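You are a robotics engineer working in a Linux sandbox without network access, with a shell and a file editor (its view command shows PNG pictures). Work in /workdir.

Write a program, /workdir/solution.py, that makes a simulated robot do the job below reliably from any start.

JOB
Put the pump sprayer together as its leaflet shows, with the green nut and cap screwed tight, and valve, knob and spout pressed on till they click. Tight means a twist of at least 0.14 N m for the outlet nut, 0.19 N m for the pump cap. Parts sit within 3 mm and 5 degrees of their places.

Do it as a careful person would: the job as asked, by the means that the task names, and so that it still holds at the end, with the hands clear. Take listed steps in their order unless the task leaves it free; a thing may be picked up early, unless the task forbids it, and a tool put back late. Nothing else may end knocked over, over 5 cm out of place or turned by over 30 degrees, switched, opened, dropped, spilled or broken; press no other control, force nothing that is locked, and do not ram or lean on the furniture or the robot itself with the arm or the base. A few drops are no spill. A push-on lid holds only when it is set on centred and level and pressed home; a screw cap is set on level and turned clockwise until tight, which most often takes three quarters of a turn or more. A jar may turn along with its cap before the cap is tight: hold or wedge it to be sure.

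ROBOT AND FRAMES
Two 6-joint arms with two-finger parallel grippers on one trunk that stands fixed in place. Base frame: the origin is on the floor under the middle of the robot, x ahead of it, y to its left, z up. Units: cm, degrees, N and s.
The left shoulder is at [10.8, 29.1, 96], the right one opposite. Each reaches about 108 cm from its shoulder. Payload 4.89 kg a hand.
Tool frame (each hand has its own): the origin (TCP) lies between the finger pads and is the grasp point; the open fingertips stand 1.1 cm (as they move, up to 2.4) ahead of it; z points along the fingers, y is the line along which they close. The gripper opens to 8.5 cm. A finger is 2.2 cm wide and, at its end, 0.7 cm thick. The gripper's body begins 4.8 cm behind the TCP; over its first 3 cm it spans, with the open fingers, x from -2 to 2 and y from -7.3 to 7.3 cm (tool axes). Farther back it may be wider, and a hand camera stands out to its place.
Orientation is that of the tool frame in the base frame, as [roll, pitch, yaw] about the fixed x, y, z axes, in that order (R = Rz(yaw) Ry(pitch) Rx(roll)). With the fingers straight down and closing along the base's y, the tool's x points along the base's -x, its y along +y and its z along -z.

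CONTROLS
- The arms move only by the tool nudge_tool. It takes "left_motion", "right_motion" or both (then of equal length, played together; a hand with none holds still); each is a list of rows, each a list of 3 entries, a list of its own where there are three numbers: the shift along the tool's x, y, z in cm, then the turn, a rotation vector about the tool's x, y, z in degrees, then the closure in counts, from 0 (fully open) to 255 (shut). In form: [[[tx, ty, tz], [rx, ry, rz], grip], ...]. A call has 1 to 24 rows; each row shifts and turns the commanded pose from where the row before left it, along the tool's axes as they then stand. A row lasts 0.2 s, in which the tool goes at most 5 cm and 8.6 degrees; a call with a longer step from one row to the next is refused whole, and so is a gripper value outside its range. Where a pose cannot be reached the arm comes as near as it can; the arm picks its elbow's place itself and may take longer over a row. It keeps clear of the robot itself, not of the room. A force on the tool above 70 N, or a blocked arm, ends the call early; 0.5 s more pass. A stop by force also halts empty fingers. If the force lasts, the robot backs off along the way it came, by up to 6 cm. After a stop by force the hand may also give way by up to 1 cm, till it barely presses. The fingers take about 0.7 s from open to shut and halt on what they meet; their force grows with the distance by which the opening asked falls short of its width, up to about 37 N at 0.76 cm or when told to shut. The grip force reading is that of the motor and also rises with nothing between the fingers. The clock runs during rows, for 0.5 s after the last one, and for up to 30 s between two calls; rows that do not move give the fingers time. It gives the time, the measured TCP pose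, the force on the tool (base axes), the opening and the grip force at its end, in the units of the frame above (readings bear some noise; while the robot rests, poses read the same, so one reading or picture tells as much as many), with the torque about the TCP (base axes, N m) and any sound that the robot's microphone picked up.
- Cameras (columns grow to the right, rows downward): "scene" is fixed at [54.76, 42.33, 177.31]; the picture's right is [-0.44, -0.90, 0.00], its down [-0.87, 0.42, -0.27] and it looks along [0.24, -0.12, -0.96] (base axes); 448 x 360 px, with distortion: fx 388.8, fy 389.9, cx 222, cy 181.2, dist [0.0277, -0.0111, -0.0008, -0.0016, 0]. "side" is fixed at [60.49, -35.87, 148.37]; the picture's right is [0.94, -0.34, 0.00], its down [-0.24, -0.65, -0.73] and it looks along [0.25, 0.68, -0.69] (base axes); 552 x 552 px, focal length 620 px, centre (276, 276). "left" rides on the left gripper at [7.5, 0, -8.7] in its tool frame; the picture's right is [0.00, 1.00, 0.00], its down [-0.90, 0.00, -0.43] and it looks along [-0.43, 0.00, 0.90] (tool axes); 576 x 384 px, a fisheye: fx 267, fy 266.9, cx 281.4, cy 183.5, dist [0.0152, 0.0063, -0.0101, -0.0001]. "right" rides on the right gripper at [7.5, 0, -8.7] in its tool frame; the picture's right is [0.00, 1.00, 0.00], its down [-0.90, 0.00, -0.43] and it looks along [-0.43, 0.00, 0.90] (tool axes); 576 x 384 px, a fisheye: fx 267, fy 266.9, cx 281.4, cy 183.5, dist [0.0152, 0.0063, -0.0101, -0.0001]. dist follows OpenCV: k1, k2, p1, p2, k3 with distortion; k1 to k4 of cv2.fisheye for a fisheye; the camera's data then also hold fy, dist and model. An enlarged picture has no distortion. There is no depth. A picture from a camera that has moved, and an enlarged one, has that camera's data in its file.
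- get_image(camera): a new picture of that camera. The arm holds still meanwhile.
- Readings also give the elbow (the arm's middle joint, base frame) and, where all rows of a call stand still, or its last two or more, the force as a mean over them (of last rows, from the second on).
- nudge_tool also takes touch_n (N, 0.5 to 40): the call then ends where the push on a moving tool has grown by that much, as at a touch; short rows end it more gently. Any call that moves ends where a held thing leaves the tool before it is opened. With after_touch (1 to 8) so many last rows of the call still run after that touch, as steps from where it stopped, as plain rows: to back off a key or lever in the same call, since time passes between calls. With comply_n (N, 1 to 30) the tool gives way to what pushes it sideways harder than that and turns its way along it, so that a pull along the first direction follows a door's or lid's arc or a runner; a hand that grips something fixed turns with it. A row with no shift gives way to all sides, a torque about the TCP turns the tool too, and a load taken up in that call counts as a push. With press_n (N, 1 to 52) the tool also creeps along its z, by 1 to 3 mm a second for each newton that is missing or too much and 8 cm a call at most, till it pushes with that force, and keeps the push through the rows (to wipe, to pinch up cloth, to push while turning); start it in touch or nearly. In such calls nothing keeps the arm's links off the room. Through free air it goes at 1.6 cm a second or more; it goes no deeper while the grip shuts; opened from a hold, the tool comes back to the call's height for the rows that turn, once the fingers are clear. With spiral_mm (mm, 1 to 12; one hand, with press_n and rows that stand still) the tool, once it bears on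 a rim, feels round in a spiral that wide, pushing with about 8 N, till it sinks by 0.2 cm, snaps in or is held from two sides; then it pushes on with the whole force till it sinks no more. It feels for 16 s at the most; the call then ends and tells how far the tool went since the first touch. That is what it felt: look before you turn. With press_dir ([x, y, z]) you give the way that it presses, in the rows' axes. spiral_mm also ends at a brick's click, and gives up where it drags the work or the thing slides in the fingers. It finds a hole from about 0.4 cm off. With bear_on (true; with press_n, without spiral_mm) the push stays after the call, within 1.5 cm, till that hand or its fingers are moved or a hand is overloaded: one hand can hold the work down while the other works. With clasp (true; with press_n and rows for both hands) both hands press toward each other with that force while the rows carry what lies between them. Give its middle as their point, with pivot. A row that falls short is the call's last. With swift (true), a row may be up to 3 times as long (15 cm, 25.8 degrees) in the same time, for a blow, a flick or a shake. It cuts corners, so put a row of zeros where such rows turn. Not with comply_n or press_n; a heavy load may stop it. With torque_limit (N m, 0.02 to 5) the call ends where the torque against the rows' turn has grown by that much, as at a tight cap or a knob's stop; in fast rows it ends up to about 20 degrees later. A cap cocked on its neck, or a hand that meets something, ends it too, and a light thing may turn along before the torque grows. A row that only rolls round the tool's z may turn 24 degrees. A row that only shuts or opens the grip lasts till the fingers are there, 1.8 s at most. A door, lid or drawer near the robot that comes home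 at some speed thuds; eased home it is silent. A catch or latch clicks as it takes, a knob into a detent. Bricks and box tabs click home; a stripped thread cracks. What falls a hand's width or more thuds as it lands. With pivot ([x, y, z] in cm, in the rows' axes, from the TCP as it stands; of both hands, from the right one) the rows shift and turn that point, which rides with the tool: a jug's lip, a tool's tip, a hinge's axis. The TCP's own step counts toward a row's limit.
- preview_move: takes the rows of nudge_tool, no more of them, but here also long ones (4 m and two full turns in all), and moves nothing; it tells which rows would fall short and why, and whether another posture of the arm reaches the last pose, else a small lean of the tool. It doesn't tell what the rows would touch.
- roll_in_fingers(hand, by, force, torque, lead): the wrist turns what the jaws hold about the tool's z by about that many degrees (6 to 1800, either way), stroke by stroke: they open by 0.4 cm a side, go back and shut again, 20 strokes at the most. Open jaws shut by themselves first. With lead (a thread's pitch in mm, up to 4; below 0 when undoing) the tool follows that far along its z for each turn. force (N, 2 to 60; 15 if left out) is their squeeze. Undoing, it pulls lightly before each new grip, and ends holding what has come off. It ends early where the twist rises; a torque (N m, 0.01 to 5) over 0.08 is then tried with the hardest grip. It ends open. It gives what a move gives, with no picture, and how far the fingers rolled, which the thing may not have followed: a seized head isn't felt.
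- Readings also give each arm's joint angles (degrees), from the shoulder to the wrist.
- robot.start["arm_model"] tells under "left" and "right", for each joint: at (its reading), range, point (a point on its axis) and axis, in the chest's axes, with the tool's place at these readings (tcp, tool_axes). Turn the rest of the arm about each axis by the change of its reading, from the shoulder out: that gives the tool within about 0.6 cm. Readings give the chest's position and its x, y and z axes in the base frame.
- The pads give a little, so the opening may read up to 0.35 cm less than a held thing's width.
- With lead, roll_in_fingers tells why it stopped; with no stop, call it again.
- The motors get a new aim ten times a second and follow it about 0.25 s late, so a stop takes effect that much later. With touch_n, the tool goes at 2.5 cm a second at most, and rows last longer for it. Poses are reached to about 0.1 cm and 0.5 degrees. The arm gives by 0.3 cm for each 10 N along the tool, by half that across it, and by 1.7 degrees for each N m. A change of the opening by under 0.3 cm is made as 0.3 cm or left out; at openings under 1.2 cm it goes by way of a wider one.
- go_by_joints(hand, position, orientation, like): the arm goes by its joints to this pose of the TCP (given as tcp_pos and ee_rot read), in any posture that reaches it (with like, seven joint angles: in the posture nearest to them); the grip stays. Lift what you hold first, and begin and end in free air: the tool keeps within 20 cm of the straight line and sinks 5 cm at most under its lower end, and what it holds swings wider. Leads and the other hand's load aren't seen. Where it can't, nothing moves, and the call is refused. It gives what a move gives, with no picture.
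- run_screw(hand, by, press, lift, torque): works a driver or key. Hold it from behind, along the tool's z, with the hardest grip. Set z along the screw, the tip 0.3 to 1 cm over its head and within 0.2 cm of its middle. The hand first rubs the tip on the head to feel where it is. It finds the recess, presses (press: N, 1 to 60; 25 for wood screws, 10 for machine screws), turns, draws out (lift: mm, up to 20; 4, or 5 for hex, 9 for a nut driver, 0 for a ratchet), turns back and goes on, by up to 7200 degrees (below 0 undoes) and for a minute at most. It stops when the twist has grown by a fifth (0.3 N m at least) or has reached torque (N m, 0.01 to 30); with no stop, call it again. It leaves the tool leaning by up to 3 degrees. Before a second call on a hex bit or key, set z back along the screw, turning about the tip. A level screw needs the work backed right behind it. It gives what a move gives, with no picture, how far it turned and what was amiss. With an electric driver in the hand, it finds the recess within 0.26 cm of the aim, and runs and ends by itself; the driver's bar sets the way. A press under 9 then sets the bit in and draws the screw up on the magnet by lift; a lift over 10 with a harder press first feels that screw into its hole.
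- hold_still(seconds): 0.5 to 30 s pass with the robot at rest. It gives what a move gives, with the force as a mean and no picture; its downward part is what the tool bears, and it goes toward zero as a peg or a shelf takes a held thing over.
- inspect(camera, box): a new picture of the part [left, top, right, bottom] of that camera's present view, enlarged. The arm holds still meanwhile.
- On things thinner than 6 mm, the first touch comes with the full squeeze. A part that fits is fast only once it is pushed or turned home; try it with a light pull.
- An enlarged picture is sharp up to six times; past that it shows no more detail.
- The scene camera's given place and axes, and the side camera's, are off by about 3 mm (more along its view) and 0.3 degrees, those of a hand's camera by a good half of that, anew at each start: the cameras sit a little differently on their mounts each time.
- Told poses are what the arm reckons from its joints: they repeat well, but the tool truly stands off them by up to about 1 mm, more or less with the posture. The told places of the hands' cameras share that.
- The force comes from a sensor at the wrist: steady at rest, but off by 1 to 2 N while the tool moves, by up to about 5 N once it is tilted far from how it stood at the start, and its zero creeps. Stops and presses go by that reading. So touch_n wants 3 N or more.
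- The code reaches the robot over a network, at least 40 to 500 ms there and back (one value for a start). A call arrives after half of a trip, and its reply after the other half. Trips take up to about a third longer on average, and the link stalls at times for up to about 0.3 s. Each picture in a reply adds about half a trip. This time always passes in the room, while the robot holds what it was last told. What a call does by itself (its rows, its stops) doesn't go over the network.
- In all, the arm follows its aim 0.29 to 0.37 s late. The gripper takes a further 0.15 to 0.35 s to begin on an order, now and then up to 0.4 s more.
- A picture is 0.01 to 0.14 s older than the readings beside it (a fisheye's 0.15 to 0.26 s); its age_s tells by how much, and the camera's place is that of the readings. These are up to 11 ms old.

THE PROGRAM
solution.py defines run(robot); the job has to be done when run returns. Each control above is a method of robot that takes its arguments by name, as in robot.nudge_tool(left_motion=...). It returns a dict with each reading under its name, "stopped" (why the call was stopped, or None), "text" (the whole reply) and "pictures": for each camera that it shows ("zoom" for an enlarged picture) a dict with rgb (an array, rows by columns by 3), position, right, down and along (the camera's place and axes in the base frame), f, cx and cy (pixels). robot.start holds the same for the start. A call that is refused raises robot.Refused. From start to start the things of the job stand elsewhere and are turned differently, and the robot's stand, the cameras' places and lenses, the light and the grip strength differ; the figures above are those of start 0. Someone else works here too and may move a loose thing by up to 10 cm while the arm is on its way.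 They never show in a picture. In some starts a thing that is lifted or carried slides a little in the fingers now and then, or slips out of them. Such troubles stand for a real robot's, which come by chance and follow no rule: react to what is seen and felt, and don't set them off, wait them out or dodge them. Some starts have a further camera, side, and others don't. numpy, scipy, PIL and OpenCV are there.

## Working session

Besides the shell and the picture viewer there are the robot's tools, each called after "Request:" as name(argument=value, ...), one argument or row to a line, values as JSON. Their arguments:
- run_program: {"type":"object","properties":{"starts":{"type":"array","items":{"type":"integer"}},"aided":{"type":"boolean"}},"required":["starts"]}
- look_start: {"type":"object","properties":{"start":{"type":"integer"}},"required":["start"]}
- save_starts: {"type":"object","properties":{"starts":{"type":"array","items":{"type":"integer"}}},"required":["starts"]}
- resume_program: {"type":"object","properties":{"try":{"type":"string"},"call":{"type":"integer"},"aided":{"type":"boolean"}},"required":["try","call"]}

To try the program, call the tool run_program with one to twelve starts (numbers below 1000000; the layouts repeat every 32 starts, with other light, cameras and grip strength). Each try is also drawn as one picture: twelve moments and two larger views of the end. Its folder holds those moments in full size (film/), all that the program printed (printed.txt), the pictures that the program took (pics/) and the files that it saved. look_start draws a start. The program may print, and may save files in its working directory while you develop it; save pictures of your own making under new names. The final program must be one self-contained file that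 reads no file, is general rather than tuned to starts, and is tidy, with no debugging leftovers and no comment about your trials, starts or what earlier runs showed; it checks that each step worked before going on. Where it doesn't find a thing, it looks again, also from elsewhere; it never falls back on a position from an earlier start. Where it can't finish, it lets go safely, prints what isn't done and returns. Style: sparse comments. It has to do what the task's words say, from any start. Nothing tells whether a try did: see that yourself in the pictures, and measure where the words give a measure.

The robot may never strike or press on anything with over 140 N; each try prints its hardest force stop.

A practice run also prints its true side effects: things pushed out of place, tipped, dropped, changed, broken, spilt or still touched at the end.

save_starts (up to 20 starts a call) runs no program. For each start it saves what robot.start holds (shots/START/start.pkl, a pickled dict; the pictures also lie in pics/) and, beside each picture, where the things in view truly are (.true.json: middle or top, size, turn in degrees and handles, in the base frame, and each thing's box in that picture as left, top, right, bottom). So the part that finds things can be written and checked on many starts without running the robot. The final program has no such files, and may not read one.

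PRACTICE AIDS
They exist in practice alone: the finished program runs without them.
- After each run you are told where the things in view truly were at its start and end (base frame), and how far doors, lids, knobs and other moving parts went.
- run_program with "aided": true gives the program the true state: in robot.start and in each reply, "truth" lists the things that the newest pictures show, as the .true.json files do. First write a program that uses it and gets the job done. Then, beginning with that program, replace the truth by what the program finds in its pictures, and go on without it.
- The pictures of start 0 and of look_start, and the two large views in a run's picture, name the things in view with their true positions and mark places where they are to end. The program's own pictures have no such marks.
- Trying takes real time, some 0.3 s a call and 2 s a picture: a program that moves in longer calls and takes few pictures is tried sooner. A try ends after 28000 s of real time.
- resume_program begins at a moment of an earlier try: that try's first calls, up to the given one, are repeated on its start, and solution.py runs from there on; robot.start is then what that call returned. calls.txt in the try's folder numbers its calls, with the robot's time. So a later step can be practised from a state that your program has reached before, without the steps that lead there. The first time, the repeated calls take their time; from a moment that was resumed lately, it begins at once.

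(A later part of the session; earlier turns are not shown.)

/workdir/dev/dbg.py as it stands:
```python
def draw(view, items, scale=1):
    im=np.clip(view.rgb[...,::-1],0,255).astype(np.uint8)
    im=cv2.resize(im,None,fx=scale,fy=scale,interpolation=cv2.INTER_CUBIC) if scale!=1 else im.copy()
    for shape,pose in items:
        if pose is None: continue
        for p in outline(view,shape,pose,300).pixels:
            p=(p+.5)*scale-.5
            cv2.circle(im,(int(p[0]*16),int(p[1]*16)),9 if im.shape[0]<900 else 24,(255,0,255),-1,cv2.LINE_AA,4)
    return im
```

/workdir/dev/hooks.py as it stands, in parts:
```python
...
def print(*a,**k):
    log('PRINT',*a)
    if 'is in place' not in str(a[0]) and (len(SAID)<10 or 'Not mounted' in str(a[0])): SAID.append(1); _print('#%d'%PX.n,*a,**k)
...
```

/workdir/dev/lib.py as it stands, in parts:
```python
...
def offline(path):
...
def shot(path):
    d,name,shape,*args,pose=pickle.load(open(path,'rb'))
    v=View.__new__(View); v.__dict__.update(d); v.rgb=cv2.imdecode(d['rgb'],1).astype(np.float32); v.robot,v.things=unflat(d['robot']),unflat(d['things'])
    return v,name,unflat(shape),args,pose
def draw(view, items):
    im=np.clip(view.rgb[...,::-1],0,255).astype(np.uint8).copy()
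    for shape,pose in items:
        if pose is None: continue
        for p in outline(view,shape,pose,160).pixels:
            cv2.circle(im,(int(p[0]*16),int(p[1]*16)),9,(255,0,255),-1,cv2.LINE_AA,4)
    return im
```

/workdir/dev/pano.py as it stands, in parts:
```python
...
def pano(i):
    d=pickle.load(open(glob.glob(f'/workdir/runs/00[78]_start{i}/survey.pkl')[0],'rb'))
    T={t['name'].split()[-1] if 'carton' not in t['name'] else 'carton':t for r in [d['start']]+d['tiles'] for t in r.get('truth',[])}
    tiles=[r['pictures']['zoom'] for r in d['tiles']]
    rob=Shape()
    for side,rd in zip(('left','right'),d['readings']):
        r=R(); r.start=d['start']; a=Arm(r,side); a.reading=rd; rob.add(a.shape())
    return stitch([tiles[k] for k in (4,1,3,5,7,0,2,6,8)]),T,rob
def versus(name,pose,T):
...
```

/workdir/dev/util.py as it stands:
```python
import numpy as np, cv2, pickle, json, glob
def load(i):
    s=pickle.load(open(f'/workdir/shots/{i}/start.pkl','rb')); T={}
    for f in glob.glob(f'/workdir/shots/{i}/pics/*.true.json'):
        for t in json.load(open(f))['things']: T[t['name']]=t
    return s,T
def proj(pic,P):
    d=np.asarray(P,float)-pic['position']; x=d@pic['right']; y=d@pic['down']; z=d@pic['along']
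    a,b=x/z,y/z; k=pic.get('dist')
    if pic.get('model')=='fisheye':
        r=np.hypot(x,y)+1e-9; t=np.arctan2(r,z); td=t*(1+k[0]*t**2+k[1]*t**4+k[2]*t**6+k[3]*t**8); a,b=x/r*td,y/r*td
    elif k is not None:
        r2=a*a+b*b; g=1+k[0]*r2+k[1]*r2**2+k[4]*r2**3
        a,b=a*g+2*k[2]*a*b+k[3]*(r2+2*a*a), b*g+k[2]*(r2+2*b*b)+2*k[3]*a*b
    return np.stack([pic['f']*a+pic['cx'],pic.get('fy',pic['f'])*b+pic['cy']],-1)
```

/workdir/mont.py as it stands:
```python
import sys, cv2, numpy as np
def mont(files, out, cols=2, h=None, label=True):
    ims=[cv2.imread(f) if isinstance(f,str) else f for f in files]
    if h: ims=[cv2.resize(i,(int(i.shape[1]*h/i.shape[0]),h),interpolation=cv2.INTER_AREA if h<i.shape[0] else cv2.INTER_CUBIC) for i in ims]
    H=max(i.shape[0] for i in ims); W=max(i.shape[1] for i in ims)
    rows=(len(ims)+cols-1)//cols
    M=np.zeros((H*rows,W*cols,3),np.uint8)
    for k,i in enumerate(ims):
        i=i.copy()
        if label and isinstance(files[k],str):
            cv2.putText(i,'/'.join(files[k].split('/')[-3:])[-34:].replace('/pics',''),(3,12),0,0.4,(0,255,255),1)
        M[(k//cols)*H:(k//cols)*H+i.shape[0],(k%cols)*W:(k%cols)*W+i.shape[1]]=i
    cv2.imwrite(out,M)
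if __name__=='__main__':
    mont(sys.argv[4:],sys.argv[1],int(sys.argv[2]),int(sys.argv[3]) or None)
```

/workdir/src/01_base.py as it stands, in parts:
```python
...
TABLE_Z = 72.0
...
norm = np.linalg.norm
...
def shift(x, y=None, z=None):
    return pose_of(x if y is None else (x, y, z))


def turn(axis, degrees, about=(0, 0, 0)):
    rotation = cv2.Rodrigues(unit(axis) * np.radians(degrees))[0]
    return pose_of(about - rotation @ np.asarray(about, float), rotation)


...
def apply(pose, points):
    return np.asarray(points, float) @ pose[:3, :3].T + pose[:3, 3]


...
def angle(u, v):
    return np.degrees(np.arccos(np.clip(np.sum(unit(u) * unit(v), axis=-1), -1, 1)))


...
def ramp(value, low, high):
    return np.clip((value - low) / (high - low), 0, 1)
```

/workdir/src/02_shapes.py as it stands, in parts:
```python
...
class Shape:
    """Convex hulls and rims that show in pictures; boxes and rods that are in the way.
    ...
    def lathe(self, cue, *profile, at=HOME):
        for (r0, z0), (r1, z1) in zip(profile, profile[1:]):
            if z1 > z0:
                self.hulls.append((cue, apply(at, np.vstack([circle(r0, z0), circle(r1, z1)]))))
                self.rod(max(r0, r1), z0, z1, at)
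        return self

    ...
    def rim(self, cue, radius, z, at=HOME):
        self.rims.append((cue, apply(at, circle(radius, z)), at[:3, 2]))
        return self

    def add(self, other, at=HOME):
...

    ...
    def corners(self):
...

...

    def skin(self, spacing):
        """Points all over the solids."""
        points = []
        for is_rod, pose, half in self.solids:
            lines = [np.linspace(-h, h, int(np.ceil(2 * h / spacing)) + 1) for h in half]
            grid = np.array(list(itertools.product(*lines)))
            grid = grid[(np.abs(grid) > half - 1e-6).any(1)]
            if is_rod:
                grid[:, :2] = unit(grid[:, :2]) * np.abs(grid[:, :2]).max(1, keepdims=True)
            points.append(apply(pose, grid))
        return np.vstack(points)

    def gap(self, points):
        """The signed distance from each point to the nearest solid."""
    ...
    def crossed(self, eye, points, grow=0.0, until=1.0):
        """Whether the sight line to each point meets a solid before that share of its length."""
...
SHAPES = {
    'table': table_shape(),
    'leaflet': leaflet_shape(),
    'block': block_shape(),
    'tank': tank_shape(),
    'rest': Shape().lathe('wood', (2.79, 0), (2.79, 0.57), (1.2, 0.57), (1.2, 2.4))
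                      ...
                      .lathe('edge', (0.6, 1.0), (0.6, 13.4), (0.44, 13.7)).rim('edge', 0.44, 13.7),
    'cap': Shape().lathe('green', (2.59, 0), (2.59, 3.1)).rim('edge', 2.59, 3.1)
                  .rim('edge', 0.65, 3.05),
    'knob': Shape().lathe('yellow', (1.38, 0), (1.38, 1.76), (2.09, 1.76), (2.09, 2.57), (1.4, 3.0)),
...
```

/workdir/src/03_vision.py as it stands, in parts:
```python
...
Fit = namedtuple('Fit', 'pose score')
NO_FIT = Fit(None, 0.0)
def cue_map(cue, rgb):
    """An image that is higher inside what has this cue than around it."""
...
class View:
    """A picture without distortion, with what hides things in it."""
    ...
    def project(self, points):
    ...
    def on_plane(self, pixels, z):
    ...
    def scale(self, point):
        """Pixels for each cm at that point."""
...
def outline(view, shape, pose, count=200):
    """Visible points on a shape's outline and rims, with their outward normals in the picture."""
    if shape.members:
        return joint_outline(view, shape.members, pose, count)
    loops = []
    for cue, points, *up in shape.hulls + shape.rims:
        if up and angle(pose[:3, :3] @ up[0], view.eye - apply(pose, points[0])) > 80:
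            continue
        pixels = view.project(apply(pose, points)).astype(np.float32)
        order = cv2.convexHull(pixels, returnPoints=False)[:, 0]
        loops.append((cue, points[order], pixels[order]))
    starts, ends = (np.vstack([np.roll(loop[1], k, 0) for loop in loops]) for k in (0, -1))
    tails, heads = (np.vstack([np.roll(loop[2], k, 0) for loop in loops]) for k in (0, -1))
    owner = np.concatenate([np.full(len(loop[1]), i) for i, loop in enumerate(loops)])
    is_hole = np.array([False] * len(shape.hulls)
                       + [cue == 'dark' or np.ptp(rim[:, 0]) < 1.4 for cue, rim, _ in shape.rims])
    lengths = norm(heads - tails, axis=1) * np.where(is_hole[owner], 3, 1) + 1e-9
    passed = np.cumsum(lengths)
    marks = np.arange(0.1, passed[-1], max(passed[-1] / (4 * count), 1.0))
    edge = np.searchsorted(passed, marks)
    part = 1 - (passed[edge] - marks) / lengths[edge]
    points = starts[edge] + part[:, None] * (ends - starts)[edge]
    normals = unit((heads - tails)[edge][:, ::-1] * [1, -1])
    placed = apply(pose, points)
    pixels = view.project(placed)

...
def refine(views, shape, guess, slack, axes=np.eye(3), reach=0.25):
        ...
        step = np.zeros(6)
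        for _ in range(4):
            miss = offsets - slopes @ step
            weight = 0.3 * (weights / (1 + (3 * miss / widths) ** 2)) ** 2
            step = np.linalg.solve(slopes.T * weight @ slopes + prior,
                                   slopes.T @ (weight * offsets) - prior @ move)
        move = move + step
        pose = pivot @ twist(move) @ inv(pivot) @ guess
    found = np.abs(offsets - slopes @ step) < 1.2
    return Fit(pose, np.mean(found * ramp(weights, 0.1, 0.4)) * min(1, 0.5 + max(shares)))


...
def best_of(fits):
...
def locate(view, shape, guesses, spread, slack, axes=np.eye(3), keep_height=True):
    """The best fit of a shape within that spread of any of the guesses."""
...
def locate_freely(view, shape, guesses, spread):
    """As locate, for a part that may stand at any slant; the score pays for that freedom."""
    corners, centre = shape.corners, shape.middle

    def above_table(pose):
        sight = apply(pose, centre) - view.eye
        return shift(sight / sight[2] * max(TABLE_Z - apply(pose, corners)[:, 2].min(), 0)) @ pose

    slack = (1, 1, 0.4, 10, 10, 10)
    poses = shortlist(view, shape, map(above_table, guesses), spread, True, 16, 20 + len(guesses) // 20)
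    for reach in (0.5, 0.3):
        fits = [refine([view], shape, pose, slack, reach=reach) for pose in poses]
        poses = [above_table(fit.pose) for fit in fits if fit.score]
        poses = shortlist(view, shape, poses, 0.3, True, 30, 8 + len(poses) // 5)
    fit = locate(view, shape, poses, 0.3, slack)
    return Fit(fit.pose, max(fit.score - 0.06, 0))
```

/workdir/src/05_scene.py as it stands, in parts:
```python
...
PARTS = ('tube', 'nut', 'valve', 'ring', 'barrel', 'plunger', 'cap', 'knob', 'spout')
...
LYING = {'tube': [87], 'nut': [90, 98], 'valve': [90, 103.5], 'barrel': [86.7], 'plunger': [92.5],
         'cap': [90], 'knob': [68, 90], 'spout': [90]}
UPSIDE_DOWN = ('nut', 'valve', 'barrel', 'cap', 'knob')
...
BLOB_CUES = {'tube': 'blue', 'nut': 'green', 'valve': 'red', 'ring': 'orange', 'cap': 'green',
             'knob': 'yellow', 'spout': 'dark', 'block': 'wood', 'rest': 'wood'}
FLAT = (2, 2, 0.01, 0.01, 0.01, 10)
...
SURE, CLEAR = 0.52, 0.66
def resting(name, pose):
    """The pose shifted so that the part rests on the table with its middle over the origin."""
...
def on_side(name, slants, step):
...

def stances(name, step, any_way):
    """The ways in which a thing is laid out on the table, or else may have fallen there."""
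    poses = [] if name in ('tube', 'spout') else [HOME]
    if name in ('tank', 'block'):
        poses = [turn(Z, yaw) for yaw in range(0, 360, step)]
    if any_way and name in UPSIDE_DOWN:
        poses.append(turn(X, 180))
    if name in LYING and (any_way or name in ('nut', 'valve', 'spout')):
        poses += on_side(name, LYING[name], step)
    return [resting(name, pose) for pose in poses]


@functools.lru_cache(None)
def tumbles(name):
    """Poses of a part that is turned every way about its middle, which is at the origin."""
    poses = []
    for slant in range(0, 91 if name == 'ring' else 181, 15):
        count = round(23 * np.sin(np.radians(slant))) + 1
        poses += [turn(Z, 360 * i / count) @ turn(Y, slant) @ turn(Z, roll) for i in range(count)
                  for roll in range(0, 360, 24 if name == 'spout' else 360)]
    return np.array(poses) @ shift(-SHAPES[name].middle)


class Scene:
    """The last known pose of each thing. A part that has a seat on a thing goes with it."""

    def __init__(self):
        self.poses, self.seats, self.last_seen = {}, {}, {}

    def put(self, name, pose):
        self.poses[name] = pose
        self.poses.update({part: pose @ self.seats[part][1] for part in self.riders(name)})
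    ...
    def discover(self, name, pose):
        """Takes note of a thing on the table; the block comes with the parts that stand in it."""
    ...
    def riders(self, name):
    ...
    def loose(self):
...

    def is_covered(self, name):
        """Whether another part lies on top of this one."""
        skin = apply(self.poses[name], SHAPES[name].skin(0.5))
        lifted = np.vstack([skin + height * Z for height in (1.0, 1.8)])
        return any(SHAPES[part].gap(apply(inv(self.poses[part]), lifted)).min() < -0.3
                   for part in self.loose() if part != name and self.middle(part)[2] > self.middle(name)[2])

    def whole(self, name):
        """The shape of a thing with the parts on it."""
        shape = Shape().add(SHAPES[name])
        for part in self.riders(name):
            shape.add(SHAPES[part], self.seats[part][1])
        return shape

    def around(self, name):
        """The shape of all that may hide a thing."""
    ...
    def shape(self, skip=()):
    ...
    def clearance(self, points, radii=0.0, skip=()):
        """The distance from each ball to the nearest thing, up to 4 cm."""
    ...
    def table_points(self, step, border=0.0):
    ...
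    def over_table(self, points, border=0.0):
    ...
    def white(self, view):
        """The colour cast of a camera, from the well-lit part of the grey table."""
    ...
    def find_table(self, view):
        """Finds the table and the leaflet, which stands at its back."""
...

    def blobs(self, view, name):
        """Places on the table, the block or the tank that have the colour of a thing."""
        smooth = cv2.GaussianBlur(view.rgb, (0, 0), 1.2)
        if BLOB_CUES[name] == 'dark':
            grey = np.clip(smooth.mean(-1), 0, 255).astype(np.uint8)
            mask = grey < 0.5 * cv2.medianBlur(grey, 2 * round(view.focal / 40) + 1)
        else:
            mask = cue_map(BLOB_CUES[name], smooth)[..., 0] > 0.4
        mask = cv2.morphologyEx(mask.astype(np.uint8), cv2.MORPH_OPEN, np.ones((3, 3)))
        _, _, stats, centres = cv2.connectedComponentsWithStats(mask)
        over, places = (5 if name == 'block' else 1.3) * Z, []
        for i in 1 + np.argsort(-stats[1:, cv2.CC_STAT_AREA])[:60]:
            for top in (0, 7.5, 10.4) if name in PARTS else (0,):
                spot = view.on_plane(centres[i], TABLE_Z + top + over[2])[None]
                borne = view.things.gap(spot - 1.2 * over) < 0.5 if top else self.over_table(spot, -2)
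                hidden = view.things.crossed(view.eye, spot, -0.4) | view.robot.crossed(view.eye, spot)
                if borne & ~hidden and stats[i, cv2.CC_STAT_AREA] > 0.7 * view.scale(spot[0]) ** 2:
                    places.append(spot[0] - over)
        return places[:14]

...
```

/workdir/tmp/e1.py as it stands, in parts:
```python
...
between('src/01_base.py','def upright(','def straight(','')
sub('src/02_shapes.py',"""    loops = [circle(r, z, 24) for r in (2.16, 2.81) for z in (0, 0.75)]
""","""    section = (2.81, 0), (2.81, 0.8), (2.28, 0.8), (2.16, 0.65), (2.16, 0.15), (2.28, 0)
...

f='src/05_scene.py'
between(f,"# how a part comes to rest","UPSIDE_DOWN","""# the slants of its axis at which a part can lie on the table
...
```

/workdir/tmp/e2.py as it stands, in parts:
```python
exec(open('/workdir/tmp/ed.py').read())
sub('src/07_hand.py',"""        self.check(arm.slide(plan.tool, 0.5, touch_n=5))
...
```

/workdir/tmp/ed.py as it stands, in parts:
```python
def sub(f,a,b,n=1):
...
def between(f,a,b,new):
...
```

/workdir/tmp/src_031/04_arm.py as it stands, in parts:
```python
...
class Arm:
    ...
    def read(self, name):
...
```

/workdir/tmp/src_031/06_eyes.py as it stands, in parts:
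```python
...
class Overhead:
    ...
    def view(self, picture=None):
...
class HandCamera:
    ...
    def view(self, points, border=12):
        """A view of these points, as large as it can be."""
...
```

```bash
cd /workdir && cp -r src tmp/src_032 && cat > tmp/e.py <<'E'
exec(open('/workdir/tmp/ed.py').read())
f='src/02_shapes.py'
sub(f,""".rim('edge', 2.59, 3.1)
                  .rim('edge', 0.65, 3.05),""",""".rim('edge', 2.59, 3.1)
                  .rim('edge', 0.65, 3.05).rim('edge', 2.2, 0, turn(X, 180)),""")
sub(f,'''    def skin(self, spacing):
''','''    def coloured(self, cue):
        """The corners of the hulls with that cue, or else all corners."""
        return np.vstack([points for own, points in self.hulls if own == cue] or [self.corners])

    def skin(self, spacing):
''')
f='src/03_vision.py'
sub(f,'''    is_hole = np.array([False] * len(shape.hulls)
                       + [cue == 'dark' or np.ptp(rim[:, 0]) < 1.4 for cue, rim, _ in shape.rims])
    lengths = norm(heads - tails, axis=1) * np.where(is_hole[owner], 3, 1) + 1e-9
''','''    is_telling = np.array([cue == 'brass' or bool(up) and (cue == 'dark' or np.ptp(points[:, 0]) < 1.4)
                           for cue, points, *up in features])
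    lengths = norm(heads - tails, axis=1) * np.where(is_telling[owner], 2.5, 1) + 1e-9
''')
sub(f,'''    loops = []
    for cue, points, *up in shape.hulls + shape.rims:
        if up and angle(pose[:3, :3] @ up[0], view.eye - apply(pose, points[0])) > 80:
            continue
''','''    features = shape.hulls + [(cue, points, up) for cue, points, up in shape.rims
                              if angle(pose[:3, :3] @ up, view.eye - apply(pose, points[0])) < 80]
    loops = []
    for cue, points, *_ in features:
''')
sub(f,"found = np.abs(offsets - slopes @ step) < 1.2","found = np.abs(offsets - slopes @ step) < max(1.2, 0.035 * view.scale(pivot[:3, 3]))")
sub(f,'''    """As locate, for a part that may stand at any slant; the score pays for that freedom."""''','''    """As locate, for a part that may stand at any slant."""''')
sub(f,"slack = (1, 1, 0.4, 10, 10, 10)","slack = (1, 1, 0.6, 10, 10, 10)")
sub(f,'''    fit = locate(view, shape, poses, 0.3, slack)
    return Fit(fit.pose, max(fit.score - 0.06, 0))
''','''    return locate(view, shape, poses, 0.3, slack)
''')
f='src/05_scene.py'
sub(f,"'spout': 'dark'","'spout': 'brass'")
between(f,"def stances(name, step, any_way):","@functools.lru_cache(None)\ndef tumbles",'''@functools.lru_cache(None)
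def stances(name, step, has_fallen):
    """The ways in which a thing is laid out on the table, or else those in which it may have fallen."""
    lies = name in ('nut', 'valve', 'spout')
    poses = on_side(name, LYING[name], step) if name in LYING and lies != has_fallen else []
    if has_fallen:
        poses += [turn(X, 180)] * (name in UPSIDE_DOWN)
    elif name not in ('tube', 'spout'):
        poses += [turn(Z, yaw) for yaw in range(0, 360, step if name in ('tank', 'block') else 360)]
    return [resting(name, pose) for pose in poses]


''')
between(f,"def tumbles(name):","class Scene:",'''def tumbles(name):
    """Poses of a part that touches the table and is turned every way."""
    poses = []
    for slant in range(0, 91 if name == 'ring' else 181, 15):
        count = round(23 * np.sin(np.radians(slant))) + 1
        poses += [turn(Z, 360 * i / count) @ turn(Y, slant) @ turn(Z, roll) for i in range(count)
                  for roll in range(0, 360, 24 if name == 'spout' else 360)]
    return [resting(name, pose) for pose in poses]


''')
between(f,"    def is_covered(self, name):","    def whole(",'''    def is_covered(self, name):
        """Whether another part lies on top of this one."""
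        skin, middle = apply(self.poses[name], SHAPES[name].skin(0.5)), self.middle(name)
        return any(Shape().add(SHAPES[part], self.poses[part]).crossed(middle + 99 * Z, skin, -0.2).any()
                   for part in self.loose() if self.middle(part)[2] > middle[2])

''')
s=open(f).read(); s=s[:s.index("    def blobs(self, view, name):")]+'''    def blobs(self, view, name, least):
        """Points on the table, block or tank with a thing's colour, each with the height of what bears it."""
        mask = cue_map(BLOB_CUES[name], cv2.GaussianBlur(view.rgb, (0, 0), 1.2))[..., 0] > 0.4
        mask = cv2.morphologyEx(mask.astype(np.uint8), cv2.MORPH_OPEN, np.ones((3, 3)))
        _, _, stats, centres = cv2.connectedComponentsWithStats(mask)
        over, spots = 5 if name == 'block' else 1.3, []
        for i in 1 + np.argsort(-stats[1:, cv2.CC_STAT_AREA])[:60]:
            for top in (0, 7.5, 10.4) if name in PARTS else (0,):
                point = view.on_plane(centres[i], TABLE_Z + top + over)[None]
                borne = view.things.gap(point - 1.2 * over * Z) < 0.5 if top else self.over_table(point, -2)
                hidden = view.things.crossed(view.eye, point, -0.4) | view.robot.crossed(view.eye, point)
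                if borne & ~hidden and stats[i, cv2.CC_STAT_AREA] > least * view.scale(point[0]) ** 2:
                    spots.append((point[0], top))
        return spots[:14]

    def spacing(self, name, pose):
        """How far a thing at that pose is from all others; below zero within them."""
        skin = apply(pose, SHAPES[name].skin(0.15 * SHAPES[name].extent))
        return self.clearance(skin, skip=('table', name, *self.riders(name))).min()

    def judge(self, name, fit, doubt, must_lean=False):
        """Lowers the score of a fit by the doubt, and further where a thing could hardly be so."""
        if not fit.score or not self.over_table(apply(fit.pose, SHAPES[name].middle)):
            return NO_FIT
        spacing = self.spacing(name, fit.pose)
        sunk = TABLE_Z - apply(fit.pose, SHAPES[name].corners)[:, 2].min()
        doubt += ramp(max(-spacing, sunk), 0.3, 1.6) ** 2 + 0.15 * (must_lean and spacing > 0.6)
        return Fit(fit.pose, max(fit.score - doubt, 0))

    def search(self, view, name, any_way=False):
        """The best fit of a thing anywhere on the table; a part may also have fallen or lean on things."""
        view.things, shape = self.around(name), self.whole(name)
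        patch = SHAPES[name].coloured(BLOB_CUES.get(name))
        anchor = (patch.min(0) + patch.max(0)) / 2
        size = norm(patch - anchor, axis=1).max()
        if name in BLOB_CUES:
            spots = self.blobs(view, name, min(0.7, 0.3 * size ** 2))
            spread = 0.7 + (1.3 if name == 'tube' else 0.65) * size
        else:
            spots, spread = [(point + 2 * Z, 0) for point in self.table_points(2 * size, size)], 1.25 * size

        def at(poses, point, top):
            anchors = [apply(pose, anchor) for pose in poses]
            return [shift(view.on_plane(view.project(point), own[2] + top) - own) @ pose
                    for pose, own in zip(poses, anchors)]

        best, leads = NO_FIT, []
        for has_fallen in {False, any_way}:
            rough = [(locate(view, shape, at(stances(name, 15, has_fallen), *spot), spread, FLAT), spot)
                     for spot in spots if stances(name, 15, has_fallen)]
            leads += rough
            for fit, (_, top) in sorted(rough, key=lambda item: -item[0].score)[:3]:
                if fit.score > 0.3:
                    guesses = at(stances(name, 5, has_fallen), apply(fit.pose, anchor), top)
                    fit = locate(view, shape, guesses, 0.6 * size, FLAT)
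                    best = best_of([best, self.judge(name, fit, 0.06 * has_fallen)])
        for _, spot in sorted(leads, key=lambda item: -item[0].score)[:2] if any_way and name in PARTS else ():
            if best.score < SURE or best.score < CLEAR and self.spacing(name, best.pose) < 0.8:
                fit = locate_freely(view, shape, at(tumbles(name), *spot), spread)
                best = best_of([best, self.judge(name, fit, 0.04, must_lean=True)])
        return best
'''
open(f,'w').write(s)
E
cat tmp/ed.py; python3 tmp/e.py && cat > tmp/b2.py <<'E'
exec(open('/workdir/dev/lib.py').read()); exec(open('/workdir/dev/pano.py').read())
import time
THINGS = ('tank', 'block', 'rest', 'cap', 'knob', 'ring', 'nut', 'valve', 'barrel', 'spout')
ims=[]
for i in map(int,sys.argv[1].split(',')):
    p,T,rob=pano(i); v=View(p); v.robot=rob; sc=Scene(); t=time.time()
    ok=sc.find_table(v); w=sc.white(v); v=View(p,w); v.robot=rob; out=[]
    for n in THINGS:
        t0=time.time(); f=sc.search(v,n,n=='spout')
        if f.score>SURE: sc.discover(n,f.pose)
        out.append('%s %.2f %s'%(n[:3],f.score,versus(n,f.pose,T))+(' %.0fs'%(time.time()-t0) if time.time()-t0>4 else ''))
    print(i,' | '.join(out),flush=True)
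E
(python3 tmp/b2.py 0,1,2,3,4,5,6,7 > tmp/o1 2>&1 &) ; python3 tmp/b2.py 8,9,10,11,12,13,14,15 > tmp/o2 2>&1; sleep 20; cat tmp/o1 tmp/o2
```

```text
def sub(f,a,b,n=1):
    f='/workdir/'+f; s=open(f).read(); assert s.count(a)>=1,(f,a); open(f,'w').write(s.replace(a,b) if n==0 else s.replace(a,b,n))
def between(f,a,b,new):
    f='/workdir/'+f; s=open(f).read(); i=s.index(a); j=s.index(b,i+1) if b else len(s); open(f,'w').write(s[:i]+new+s[j:])
0 tan 0.79 0.5/0 4s | blo 0.72 nt | res 0.81 nt | cap 0.87 0.6/0 | kno 0.89 0.6/0 | rin 0.55 0.5/0 | nut 0.85 0.7/1 | val 0.77 0.5/14 | bar 0.91 0.4/0 | spo 0.67 0.5/0 6s
1 tan 0.80 0.2/0 | blo 0.61 nt | res 0.82 0.3/0 | cap 0.90 0.2/0 | kno 0.86 0.3/0 | rin 0.69 0.4/0 | nut 0.75 0.4/0 | val 0.00 NONE | bar 0.93 0.1/0 | spo 0.77 0.4/1 5s
2 tan 0.76 0.8/0 4s | blo 0.71 0.8/0 | res 0.81 0.6/0 | cap 0.89 0.6/0 | kno 0.88 0.7/0 | rin 0.71 0.5/0 | nut 0.78 0.5/0 | val 0.69 1.0/0 | bar 0.84 1.0/0 | spo 0.68 0.4/1
3 tan 0.81 0.3/0 4s | blo 0.75 nt | res 0.84 0.2/0 | cap 0.87 0.2/0 | kno 0.90 0.2/0 | rin 0.77 0.3/0 | nut 0.75 0.3/0 | val 0.82 0.2/1 | bar 0.76 0.3/0 | spo 0.68 0.3/0
4 tan 0.79 0.6/0 5s | blo 0.65 nt | res 0.81 0.6/0 | cap 0.88 0.5/0 | kno 0.86 0.6/0 | rin 0.68 0.6/0 | nut 0.85 0.7/0 | val 0.83 0.7/16 | bar 0.76 0.7/0 | spo 0.71 0.6/0 4s
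5 tan 0.78 0.4/0 4s | blo 0.71 0.4/0 | res 0.83 0.4/0 | cap 0.40 39.7/0 | kno 0.83 0.5/0 | rin 0.70 0.4/0 | nut 0.87 0.5/1 | val 0.73 0.5/1 | bar 0.90 0.4/0 | spo 0.67 0.3/1 9s
6 tan 0.78 0.3/0 5s | blo 0.69 nt | res 0.83 0.3/0 | cap 0.88 0.3/0 | kno 0.85 0.3/0 | rin 0.64 0.2/0 | nut 0.87 0.2/0 | val 0.87 0.3/14 | bar 0.80 0.3/0 | spo 0.68 0.3/0
7 tan 0.77 0.3/1 5s | blo 0.67 0.3/-0 | res 0.80 nt | cap 0.87 0.4/0 | kno 0.86 0.4/0 | rin 0.67 0.4/0 | nut 0.82 0.4/8 | val 0.71 0.4/14 | bar 0.78 0.3/0 | spo 0.66 0.4/0 7s
8 tan 0.78 0.3/-0 4s | blo 0.73 0.3/0 | res 0.83 nt | cap 0.85 0.2/0 | kno 0.88 0.3/0 | rin 0.69 0.3/0 | nut 0.79 0.2/0 | val 0.85 0.4/0 | bar 0.71 0.2/0 | spo 0.81 0.2/0
9 tan 0.77 0.5/0 5s | blo 0.70 0.5/0 | res 0.85 0.4/0 | cap 0.89 0.3/0 | kno 0.88 0.4/0 | rin 0.68 0.3/0 | nut 0.81 0.4/0 | val 0.76 0.4/14 | bar 0.73 0.5/0 | spo 0.71 0.4/1 4s
10 tan 0.79 0.5/-0 5s | blo 0.66 nt | res 0.83 nt | cap 0.89 0.6/0 | kno 0.87 0.6/0 | rin 0.72 0.7/0 | nut 0.78 0.7/0 | val 0.67 0.7/14 | bar 0.72 0.6/0 | spo 0.74 0.7/0 5s
11 tan 0.77 0.4/0 5s | blo 0.68 0.5/0 | res 0.81 0.3/0 | cap 0.89 0.3/0 | kno 0.86 0.4/0 | rin 0.68 0.4/0 | nut 0.82 0.4/1 | val 0.84 0.4/14 | bar 0.67 0.3/0 | spo 0.69 0.4/1
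12 tan 0.77 0.2/-1 5s | blo 0.69 0.2/0 | res 0.79 nt | cap 0.88 0.2/0 | kno 0.83 0.2/0 | rin 0.61 0.2/0 | nut 0.75 0.3/8 | val 0.85 0.1/14 | bar 0.73 0.2/0 | spo 0.68 0.3/3 4s
13 tan 0.82 0.3/0 4s | blo 0.67 0.3/-0 | res 0.79 0.4/0 | cap 0.84 0.3/0 | kno 0.86 0.5/0 | rin 0.69 0.5/0 | nut 0.84 0.5/0 | val 0.82 0.5/0 | bar 0.89 0.2/0 | spo 0.80 0.4/0
14 tan 0.82 0.3/-0 4s | blo 0.75 nt | res 0.88 0.3/0 | cap 0.87 0.3/0 | kno 0.87 0.3/0 | rin 0.65 0.3/0 | nut 0.00 NONE | val 0.75 0.3/0 | bar 0.77 0.3/0 | spo 0.81 0.2/0 4s
15 tan 0.78 0.5/0 4s | blo 0.77 0.6/-0 | res 0.82 0.5/0 | cap 0.88 0.5/0 | kno 0.86 0.4/0 | rin 0.62 0.5/0 | nut 0.87 0.4/1 | val 0.76 0.5/0 | bar 0.79 0.6/0 | spo 0.58 0.4/24 36s
```

```bash
cd /workdir && cat > tmp/b3.py <<'E'
exec(open('/workdir/dev/lib.py').read())
import time
ims=[]
for arg in sys.argv[2:]:
    run,tag=arg.split(':'); path=glob.glob(f'runs/{run}/v{tag}*.pkl')[0]; n=int(os.path.basename(path)[1:5])
    sts=sorted((pickle.load(open(f,'rb'))['n'],f) for f in glob.glob(f'runs/{run}/state_*.pkl'))
    j,h,sc=offline([f for k,f in sts if k<=n][-1])
    v,name,shape,args,pose=shot(path); t=time.time()
    f=sc.search(v,name,True)
    print(arg,name,'%.2f'%f.score,*(() if f.pose is None else (apply(f.pose,SHAPES[name].middle),'tilt %.0f'%angle(f.pose[:3,2],Z),'x_z %.2f'%f.pose[2,0])),'%.0fs'%(time.time()-t),flush=True)
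    ims.append(draw(v,[(SHAPES[name],f.pose)]))
mont(ims,sys.argv[1],5,300)
E
(python3 tmp/b3.py tmp/a.png 032_start0:0442_84 032_start0:0445_85 032_start0:0475_94 032_start0:0458_89 032_start10:0463_87 032_start10:0460_86 032_start11:0421_80 032_start11:0424_83 032_start12:0230_50 032_start12:0246_53 > tmp/o1 2>&1 &); python3 tmp/b3.py tmp/b.png 032_start15:0076_24 032_start15:0080_27 032_start15:0084_30 032_start15:0086_31 032_start15:0360_86 032_start15:0363_87 032_start15:0391_92 032_start15:1037_94 032_start15:1055_99 032_start15:0049_13; sleep 5; cat tmp/o1; python3 mont.py tmp/m.png 1 600 tmp/a.png tmp/b.png
```

```text
032_start15:0076_24 spout 0.66 [75.84 22.1  72.5 ] tilt 66 x_z -0.36 14s
032_start15:0080_27 spout 0.64 [75.77 22.08 72.56] tilt 67 x_z -0.38 15s
032_start15:0084_30 spout 0.69 [75.77 22.07 72.62] tilt 65 x_z -0.34 12s
032_start15:0086_31 spout 0.46 [76.79 18.53 72.85] tilt 90 x_z -0.14 13s
032_start15:0360_86 cap 0.90 [58.82 20.   73.55] tilt 0 x_z -0.00 1s
032_start15:0363_87 cap 0.81 [58.97 20.15 73.55] tilt 0 x_z 0.00 0s
032_start15:0391_92 cap 0.81 [61.39 13.35 73.55] tilt 0 x_z 0.00 0s
032_start15:1037_94 spout 0.00 0s
032_start15:1055_99 spout 0.00 0s
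032_start15:0049_13 spout 0.00 0s
032_start0:0442_84 spout 0.69 [70.74 55.71 72.85] tilt 90 x_z -0.14 2s
032_start0:0445_85 spout 0.62 [70.77 55.71 72.85] tilt 90 x_z -0.14 1s
032_start0:0475_94 spout 0.64 [72.07 55.4  72.85] tilt 90 x_z -0.14 2s
032_start0:0458_89 spout 0.71 [70.8  55.72 72.85] tilt 90 x_z -0.14 1s
032_start10:0463_87 spout 0.75 [88.73  9.13 72.85] tilt 90 x_z -0.14 1s
032_start10:0460_86 spout 0.72 [88.75  9.13 72.85] tilt 90 x_z -0.14 2s
032_start11:0421_80 spout 0.69 [61.87 37.76 72.85] tilt 90 x_z -0.14 1s
032_start11:0424_83 spout 0.75 [61.82 37.85 72.85] tilt 90 x_z -0.14 1s
032_start12:0230_50 spout 0.58 [81.62  6.59 73.4 ] tilt 94 x_z -0.10 16s
032_start12:0246_53 ring 0.52 [72.08  4.86 72.4 ] tilt 0 x_z -0.00 0s
```

View /workdir/tmp/m.png

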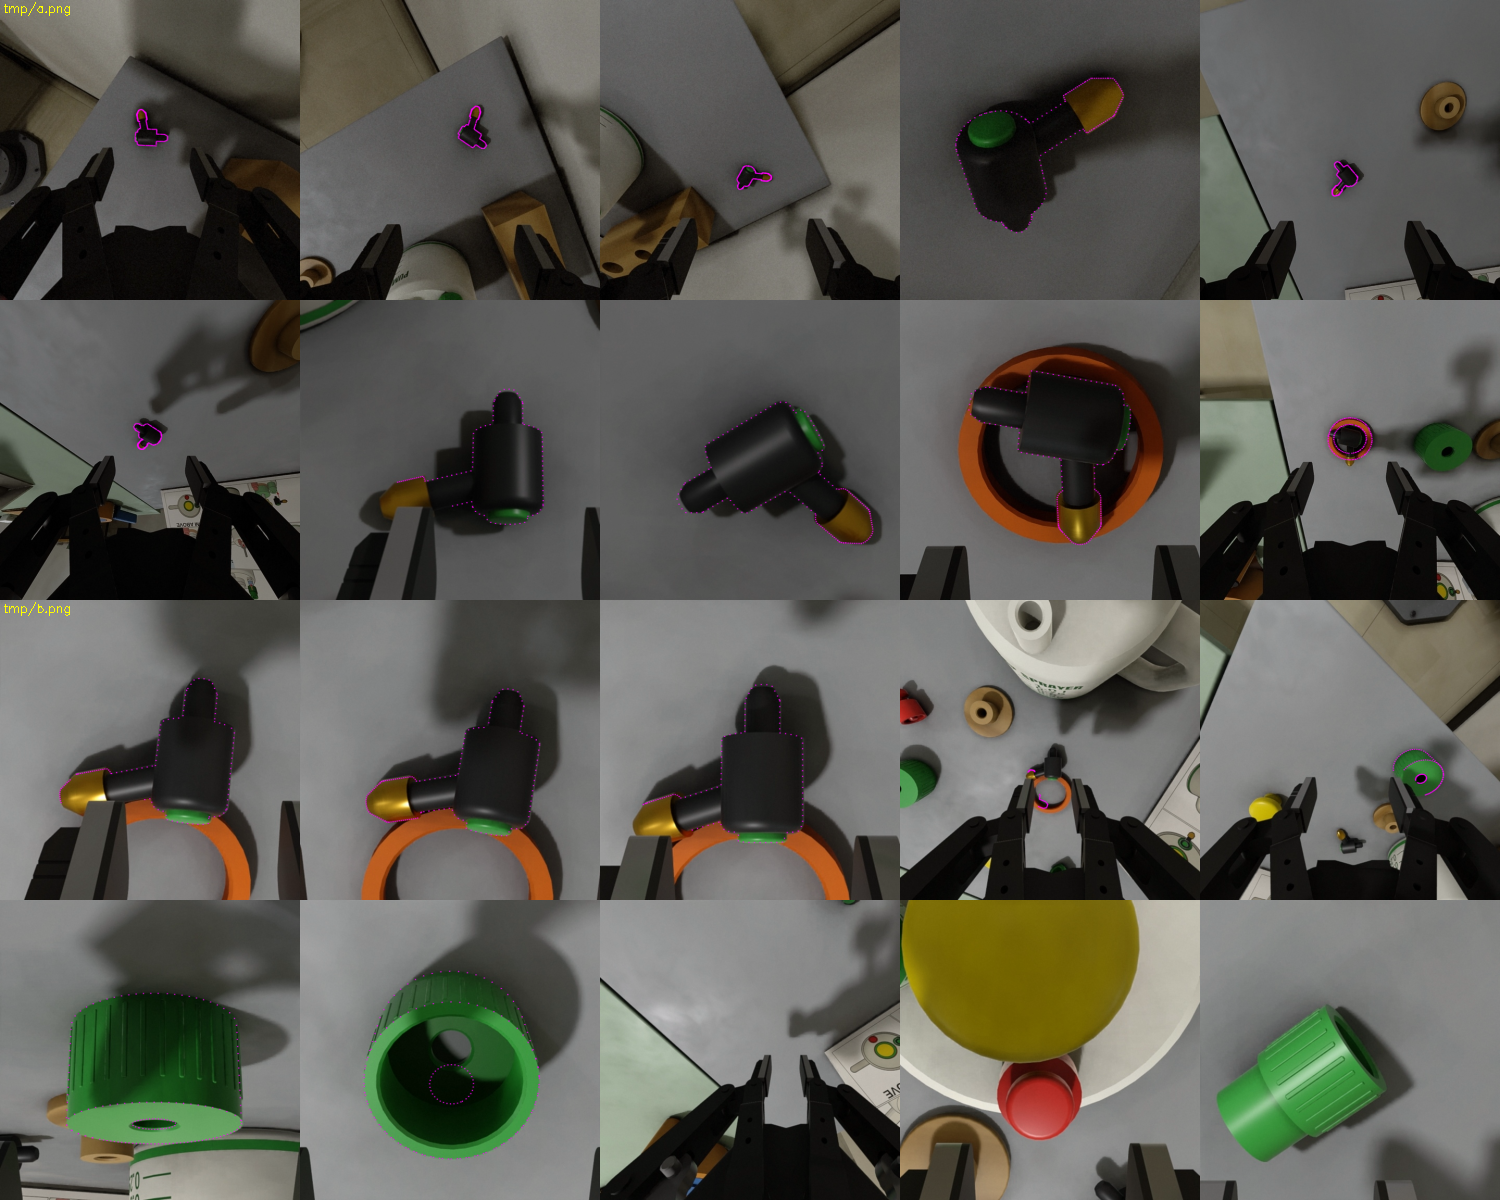

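```bash
cd /workdir && cat > tmp/b4.py <<'E'
exec(open('/workdir/dev/lib.py').read())
ims=[]
for path in ('runs/032_start15/v0391_92_cap.pkl','runs/032_start15/v0363_87_cap.pkl','runs/032_start15/v0360_86_cap.pkl','runs/032_start15/v0377_89_cap.pkl'):
  v,name,shape,args,pose=shot(path); m=apply(pose,shape.middle)
  for r in (2.1,2.15,2.2,2.25,2.3):
    S=Shape().lathe('green', (2.59, 0), (2.59, 3.1)).rim('edge', 2.59, 3.1).rim('edge', 0.65, 3.05).rim('edge', r, 0, turn(X, 180)).rim('edge', 2.55, 0, turn(X, 180))
    g=[pose,turn(pose[:3,0],180,m)@pose]
    fs=[locate(v,S,[p],0.5,FLAT) for p in g]
    print(path[-14:],r,[(round(f.score,2),round(f.pose[2,2])) for f in fs])
E
python3 tmp/b4.py
```

```text
391_92_cap.pkl 2.1 [(np.float64(0.82), 1), (np.float64(0.74), -1)]
391_92_cap.pkl 2.15 [(np.float64(0.82), 1), (np.float64(0.68), -1)]
391_92_cap.pkl 2.2 [(np.float64(0.82), 1), (np.float64(0.69), -1)]
391_92_cap.pkl 2.25 [(np.float64(0.82), 1), (np.float64(0.74), -1)]
391_92_cap.pkl 2.3 [(np.float64(0.82), 1), (np.float64(0.57), -1)]
363_87_cap.pkl 2.1 [(np.float64(0.64), -1), (np.float64(0.83), 1)]
363_87_cap.pkl 2.15 [(np.float64(0.65), -1), (np.float64(0.83), 1)]
363_87_cap.pkl 2.2 [(np.float64(0.65), -1), (np.float64(0.83), 1)]
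363_87_cap.pkl 2.25 [(np.float64(0.66), -1), (np.float64(0.83), 1)]
363_87_cap.pkl 2.3 [(np.float64(0.66), -1), (np.float64(0.83), 1)]
360_86_cap.pkl 2.1 [(np.float64(0.72), -1), (np.float64(0.9), 1)]
360_86_cap.pkl 2.15 [(np.float64(0.71), -1), (np.float64(0.9), 1)]
360_86_cap.pkl 2.2 [(np.float64(0.71), -1), (np.float64(0.9), 1)]
360_86_cap.pkl 2.25 [(np.float64(0.69), -1), (np.float64(0.9), 1)]
360_86_cap.pkl 2.3 [(np.float64(0.7), -1), (np.float64(0.9), 1)]
377_89_cap.pkl 2.1 [(np.float64(0.82), 0), (np.float64(0.62), 0)]
377_89_cap.pkl 2.15 [(np.float64(0.82), 0), (np.float64(0.68), 0)]
377_89_cap.pkl 2.2 [(np.float64(0.82), 0), (np.float64(0.77), 0)]
377_89_cap.pkl 2.25 [(np.float64(0.82), 0), (np.float64(0.76), 0)]
377_89_cap.pkl 2.3 [(np.float64(0.82), 0), (np.float64(0.63), 0)]
```

```bash
cd /workdir && ls runs/032_start15/*cap.pkl | wc -l; cat > tmp/b4.py <<'E'
exec(open('/workdir/dev/lib.py').read())
U=turn(X,180)
def base(): return Shape().lathe('green', (2.59, 0), (2.59, 3.1)).rim('edge', 2.59, 3.1).rim('edge', 0.65, 3.05)
opts={'a':base().rim('dark',2.25,0,U),'b':base().rim('dark',2.1,-0.15,U),'c':base().rim('dark',2.12,-0.12,U).rim('edge',0.65,3.05),'d':base().rim('dark',2.08,-0.2,U).rim('dark',0.65,3.05),'e':base().rim('dark',2.15,-0.1,U).rim('dark',0.65,3.05)}
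for path in ['runs/032_start15/v0391_92_cap.pkl','runs/032_start15/v0398_93_cap.pkl','runs/032_start15/v0363_87_cap.pkl','runs/032_start15/v0360_86_cap.pkl','runs/032_start15/v0377_89_cap.pkl']+sorted(glob.glob('runs/032_start4/*cap.pkl'))[:2]+sorted(glob.glob('runs/032_start8/*cap.pkl'))[:2]:
  v,name,shape,args,pose=shot(path); m=apply(pose,shape.middle); out=[]
  g=sorted([pose,turn(pose[:3,0],180,m)@pose],key=lambda p:-p[2,2])
  for k,S in opts.items():
    out.append(k+' %.2f/%.2f'%tuple(locate(v,S,[p],0.5,FLAT).score for p in g))
  print(path[5:],*out)
E
python3 tmp/b4.py
```

```text
60
032_start15/v0391_92_cap.pkl a 0.82/0.72 b 0.82/0.88 c 0.81/0.82 d 0.72/0.88 e 0.72/0.75
032_start15/v0398_93_cap.pkl a 0.77/0.55 b 0.77/0.88 c 0.76/0.77 d 0.67/0.87 e 0.67/0.67
032_start15/v0363_87_cap.pkl a 0.83/0.22 b 0.83/0.79 c 0.82/0.20 d 0.80/0.78 e 0.80/0.20
032_start15/v0360_86_cap.pkl a 0.90/0.34 b 0.90/0.89 c 0.92/0.34 d 0.91/0.89 e 0.91/0.34
032_start15/v0377_89_cap.pkl a 0.82/0.61 b 0.82/0.81 c 0.77/0.86 d 0.69/0.82 e 0.69/0.71Traceback (most recent call last):
  File "/workdir/tmp/b4.py", line 6, in <module>
    v,name,shape,args,pose=shot(path); m=apply(pose,shape.middle); out=[]
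                           ~~~~^^^^^^
  File "<string>", line 21, in shot
ValueError: dictionary update sequence element #0 has length 1; 2 is required
```

```bash
cd /workdir && cat > tmp/b4.py <<'E'
exec(open('/workdir/dev/lib.py').read())
U=turn(X,180); ims=[]
def base(): return Shape().lathe('green', (2.59, 0), (2.59, 3.1)).rim('edge', 2.59, 3.1).rim('edge', 0.65, 3.05)
for path in ['runs/032_start15/v0391_92_cap.pkl','runs/032_start15/v0377_89_cap.pkl']:
  v,name,shape,args,pose=shot(path); m=apply(pose,shape.middle); out=[]
  S=base().rim('dark',2.15,0,U)
  p=turn(pose[:3,0],180,m)@pose if '391' in path else pose
  p=locate(v,base(),[p],0.5,FLAT).pose
  ims.append(draw(v,[(S,p)]))
mont(ims,'tmp/m.png',2,700)
E
python3 tmp/b4.py
```

```text
(no output)
```

View /workdir/tmp/m.png

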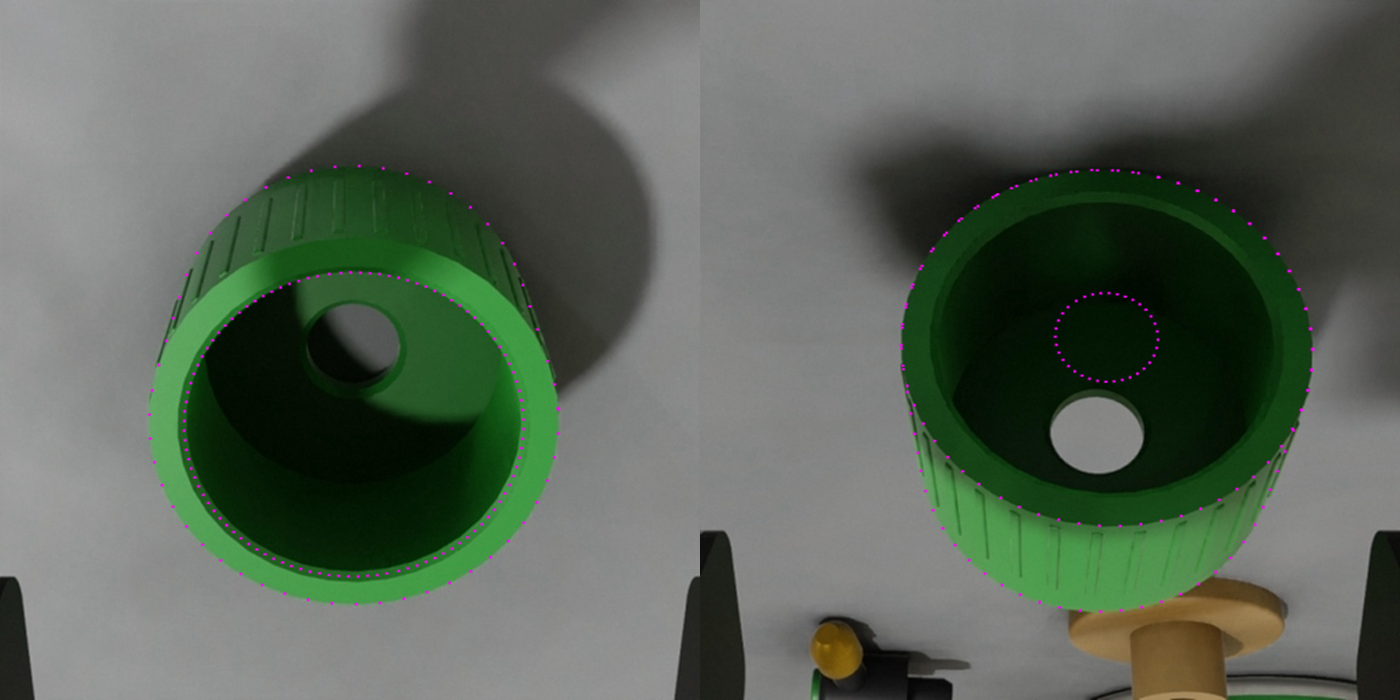

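```bash
cd /workdir && cat > tmp/b4.py <<'E'
exec(open('/workdir/dev/lib.py').read())
U=turn(X,180)
def base(n):
    s=Shape().lathe('green', (2.59, 0), (2.59, 3.1)).rim('edge', 2.59, 3.1).rim('edge',2.59,0,U)
    for i in range(n): s.rim('edge', 0.65, 3.05)
    return s
opts={'a':base(1).rim('edge',2.22,0,U),'b':base(2).rim('edge',2.22,0,U),'c':base(3).rim('edge',2.22,0,U),'d':base(3).rim('edge',2.24,0,U),'e':base(3).rim('edge',2.08,-0.1,U)}
for path in ['runs/032_start15/v0391_92_cap.pkl','runs/032_start15/v0398_93_cap.pkl','runs/032_start15/v0363_87_cap.pkl','runs/032_start15/v0360_86_cap.pkl','runs/032_start15/v0377_89_cap.pkl']+sorted(glob.glob('runs/032_start4/v*cap.pkl'))[:3]+sorted(glob.glob('runs/032_start8/v*cap.pkl'))[:3]:
  v,name,shape,args,pose=shot(path); m=apply(pose,shape.middle); out=[]
  g=sorted([pose,turn(pose[:3,0],180,m)@pose],key=lambda p:-p[2,2])
  for k,S in opts.items():
    out.append(k+' %.2f/%.2f'%tuple(locate(v,S,[p],0.5,FLAT).score for p in g))
  print(path[5:],*out)
E
python3 tmp/b4.py
```

```text
032_start15/v0391_92_cap.pkl a 0.82/0.88 b 0.81/0.88 c 0.77/0.88 d 0.77/0.88 e 0.77/0.82
032_start15/v0398_93_cap.pkl a 0.77/0.86 b 0.76/0.86 c 0.72/0.86 d 0.72/0.85 e 0.72/0.78
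032_start15/v0363_87_cap.pkl a 0.83/0.68 b 0.82/0.68 c 0.81/0.68 d 0.81/0.68 e 0.81/0.69
032_start15/v0360_86_cap.pkl a 0.90/0.71 b 0.92/0.71 c 0.92/0.71 d 0.92/0.72 e 0.92/0.72
032_start15/v0377_89_cap.pkl a 0.82/0.85 b 0.77/0.85 c 0.77/0.85 d 0.77/0.86 e 0.77/0.83
032_start4/v0271_56_cap.pkl a 0.86/0.67 b 0.86/0.67 c 0.85/0.67 d 0.85/0.67 e 0.85/0.69
032_start4/v0278_57_cap.pkl a 0.79/0.62 b 0.77/0.62 c 0.75/0.62 d 0.75/0.64 e 0.75/0.62
032_start4/v0398_70_cap.pkl a 0.69/0.63 b 0.66/0.63 c 0.62/0.63 d 0.62/0.62 e 0.62/0.63
032_start8/v0251_49_cap.pkl a 0.87/0.70 b 0.86/0.70 c 0.88/0.70 d 0.88/0.70 e 0.88/0.72
032_start8/v0258_50_cap.pkl a 0.81/0.71 b 0.78/0.71 c 0.76/0.71 d 0.76/0.70 e 0.76/0.69
032_start8/v0378_64_cap.pkl a 0.73/0.68 b 0.70/0.68 c 0.67/0.68 d 0.67/0.67 e 0.67/0.67
```

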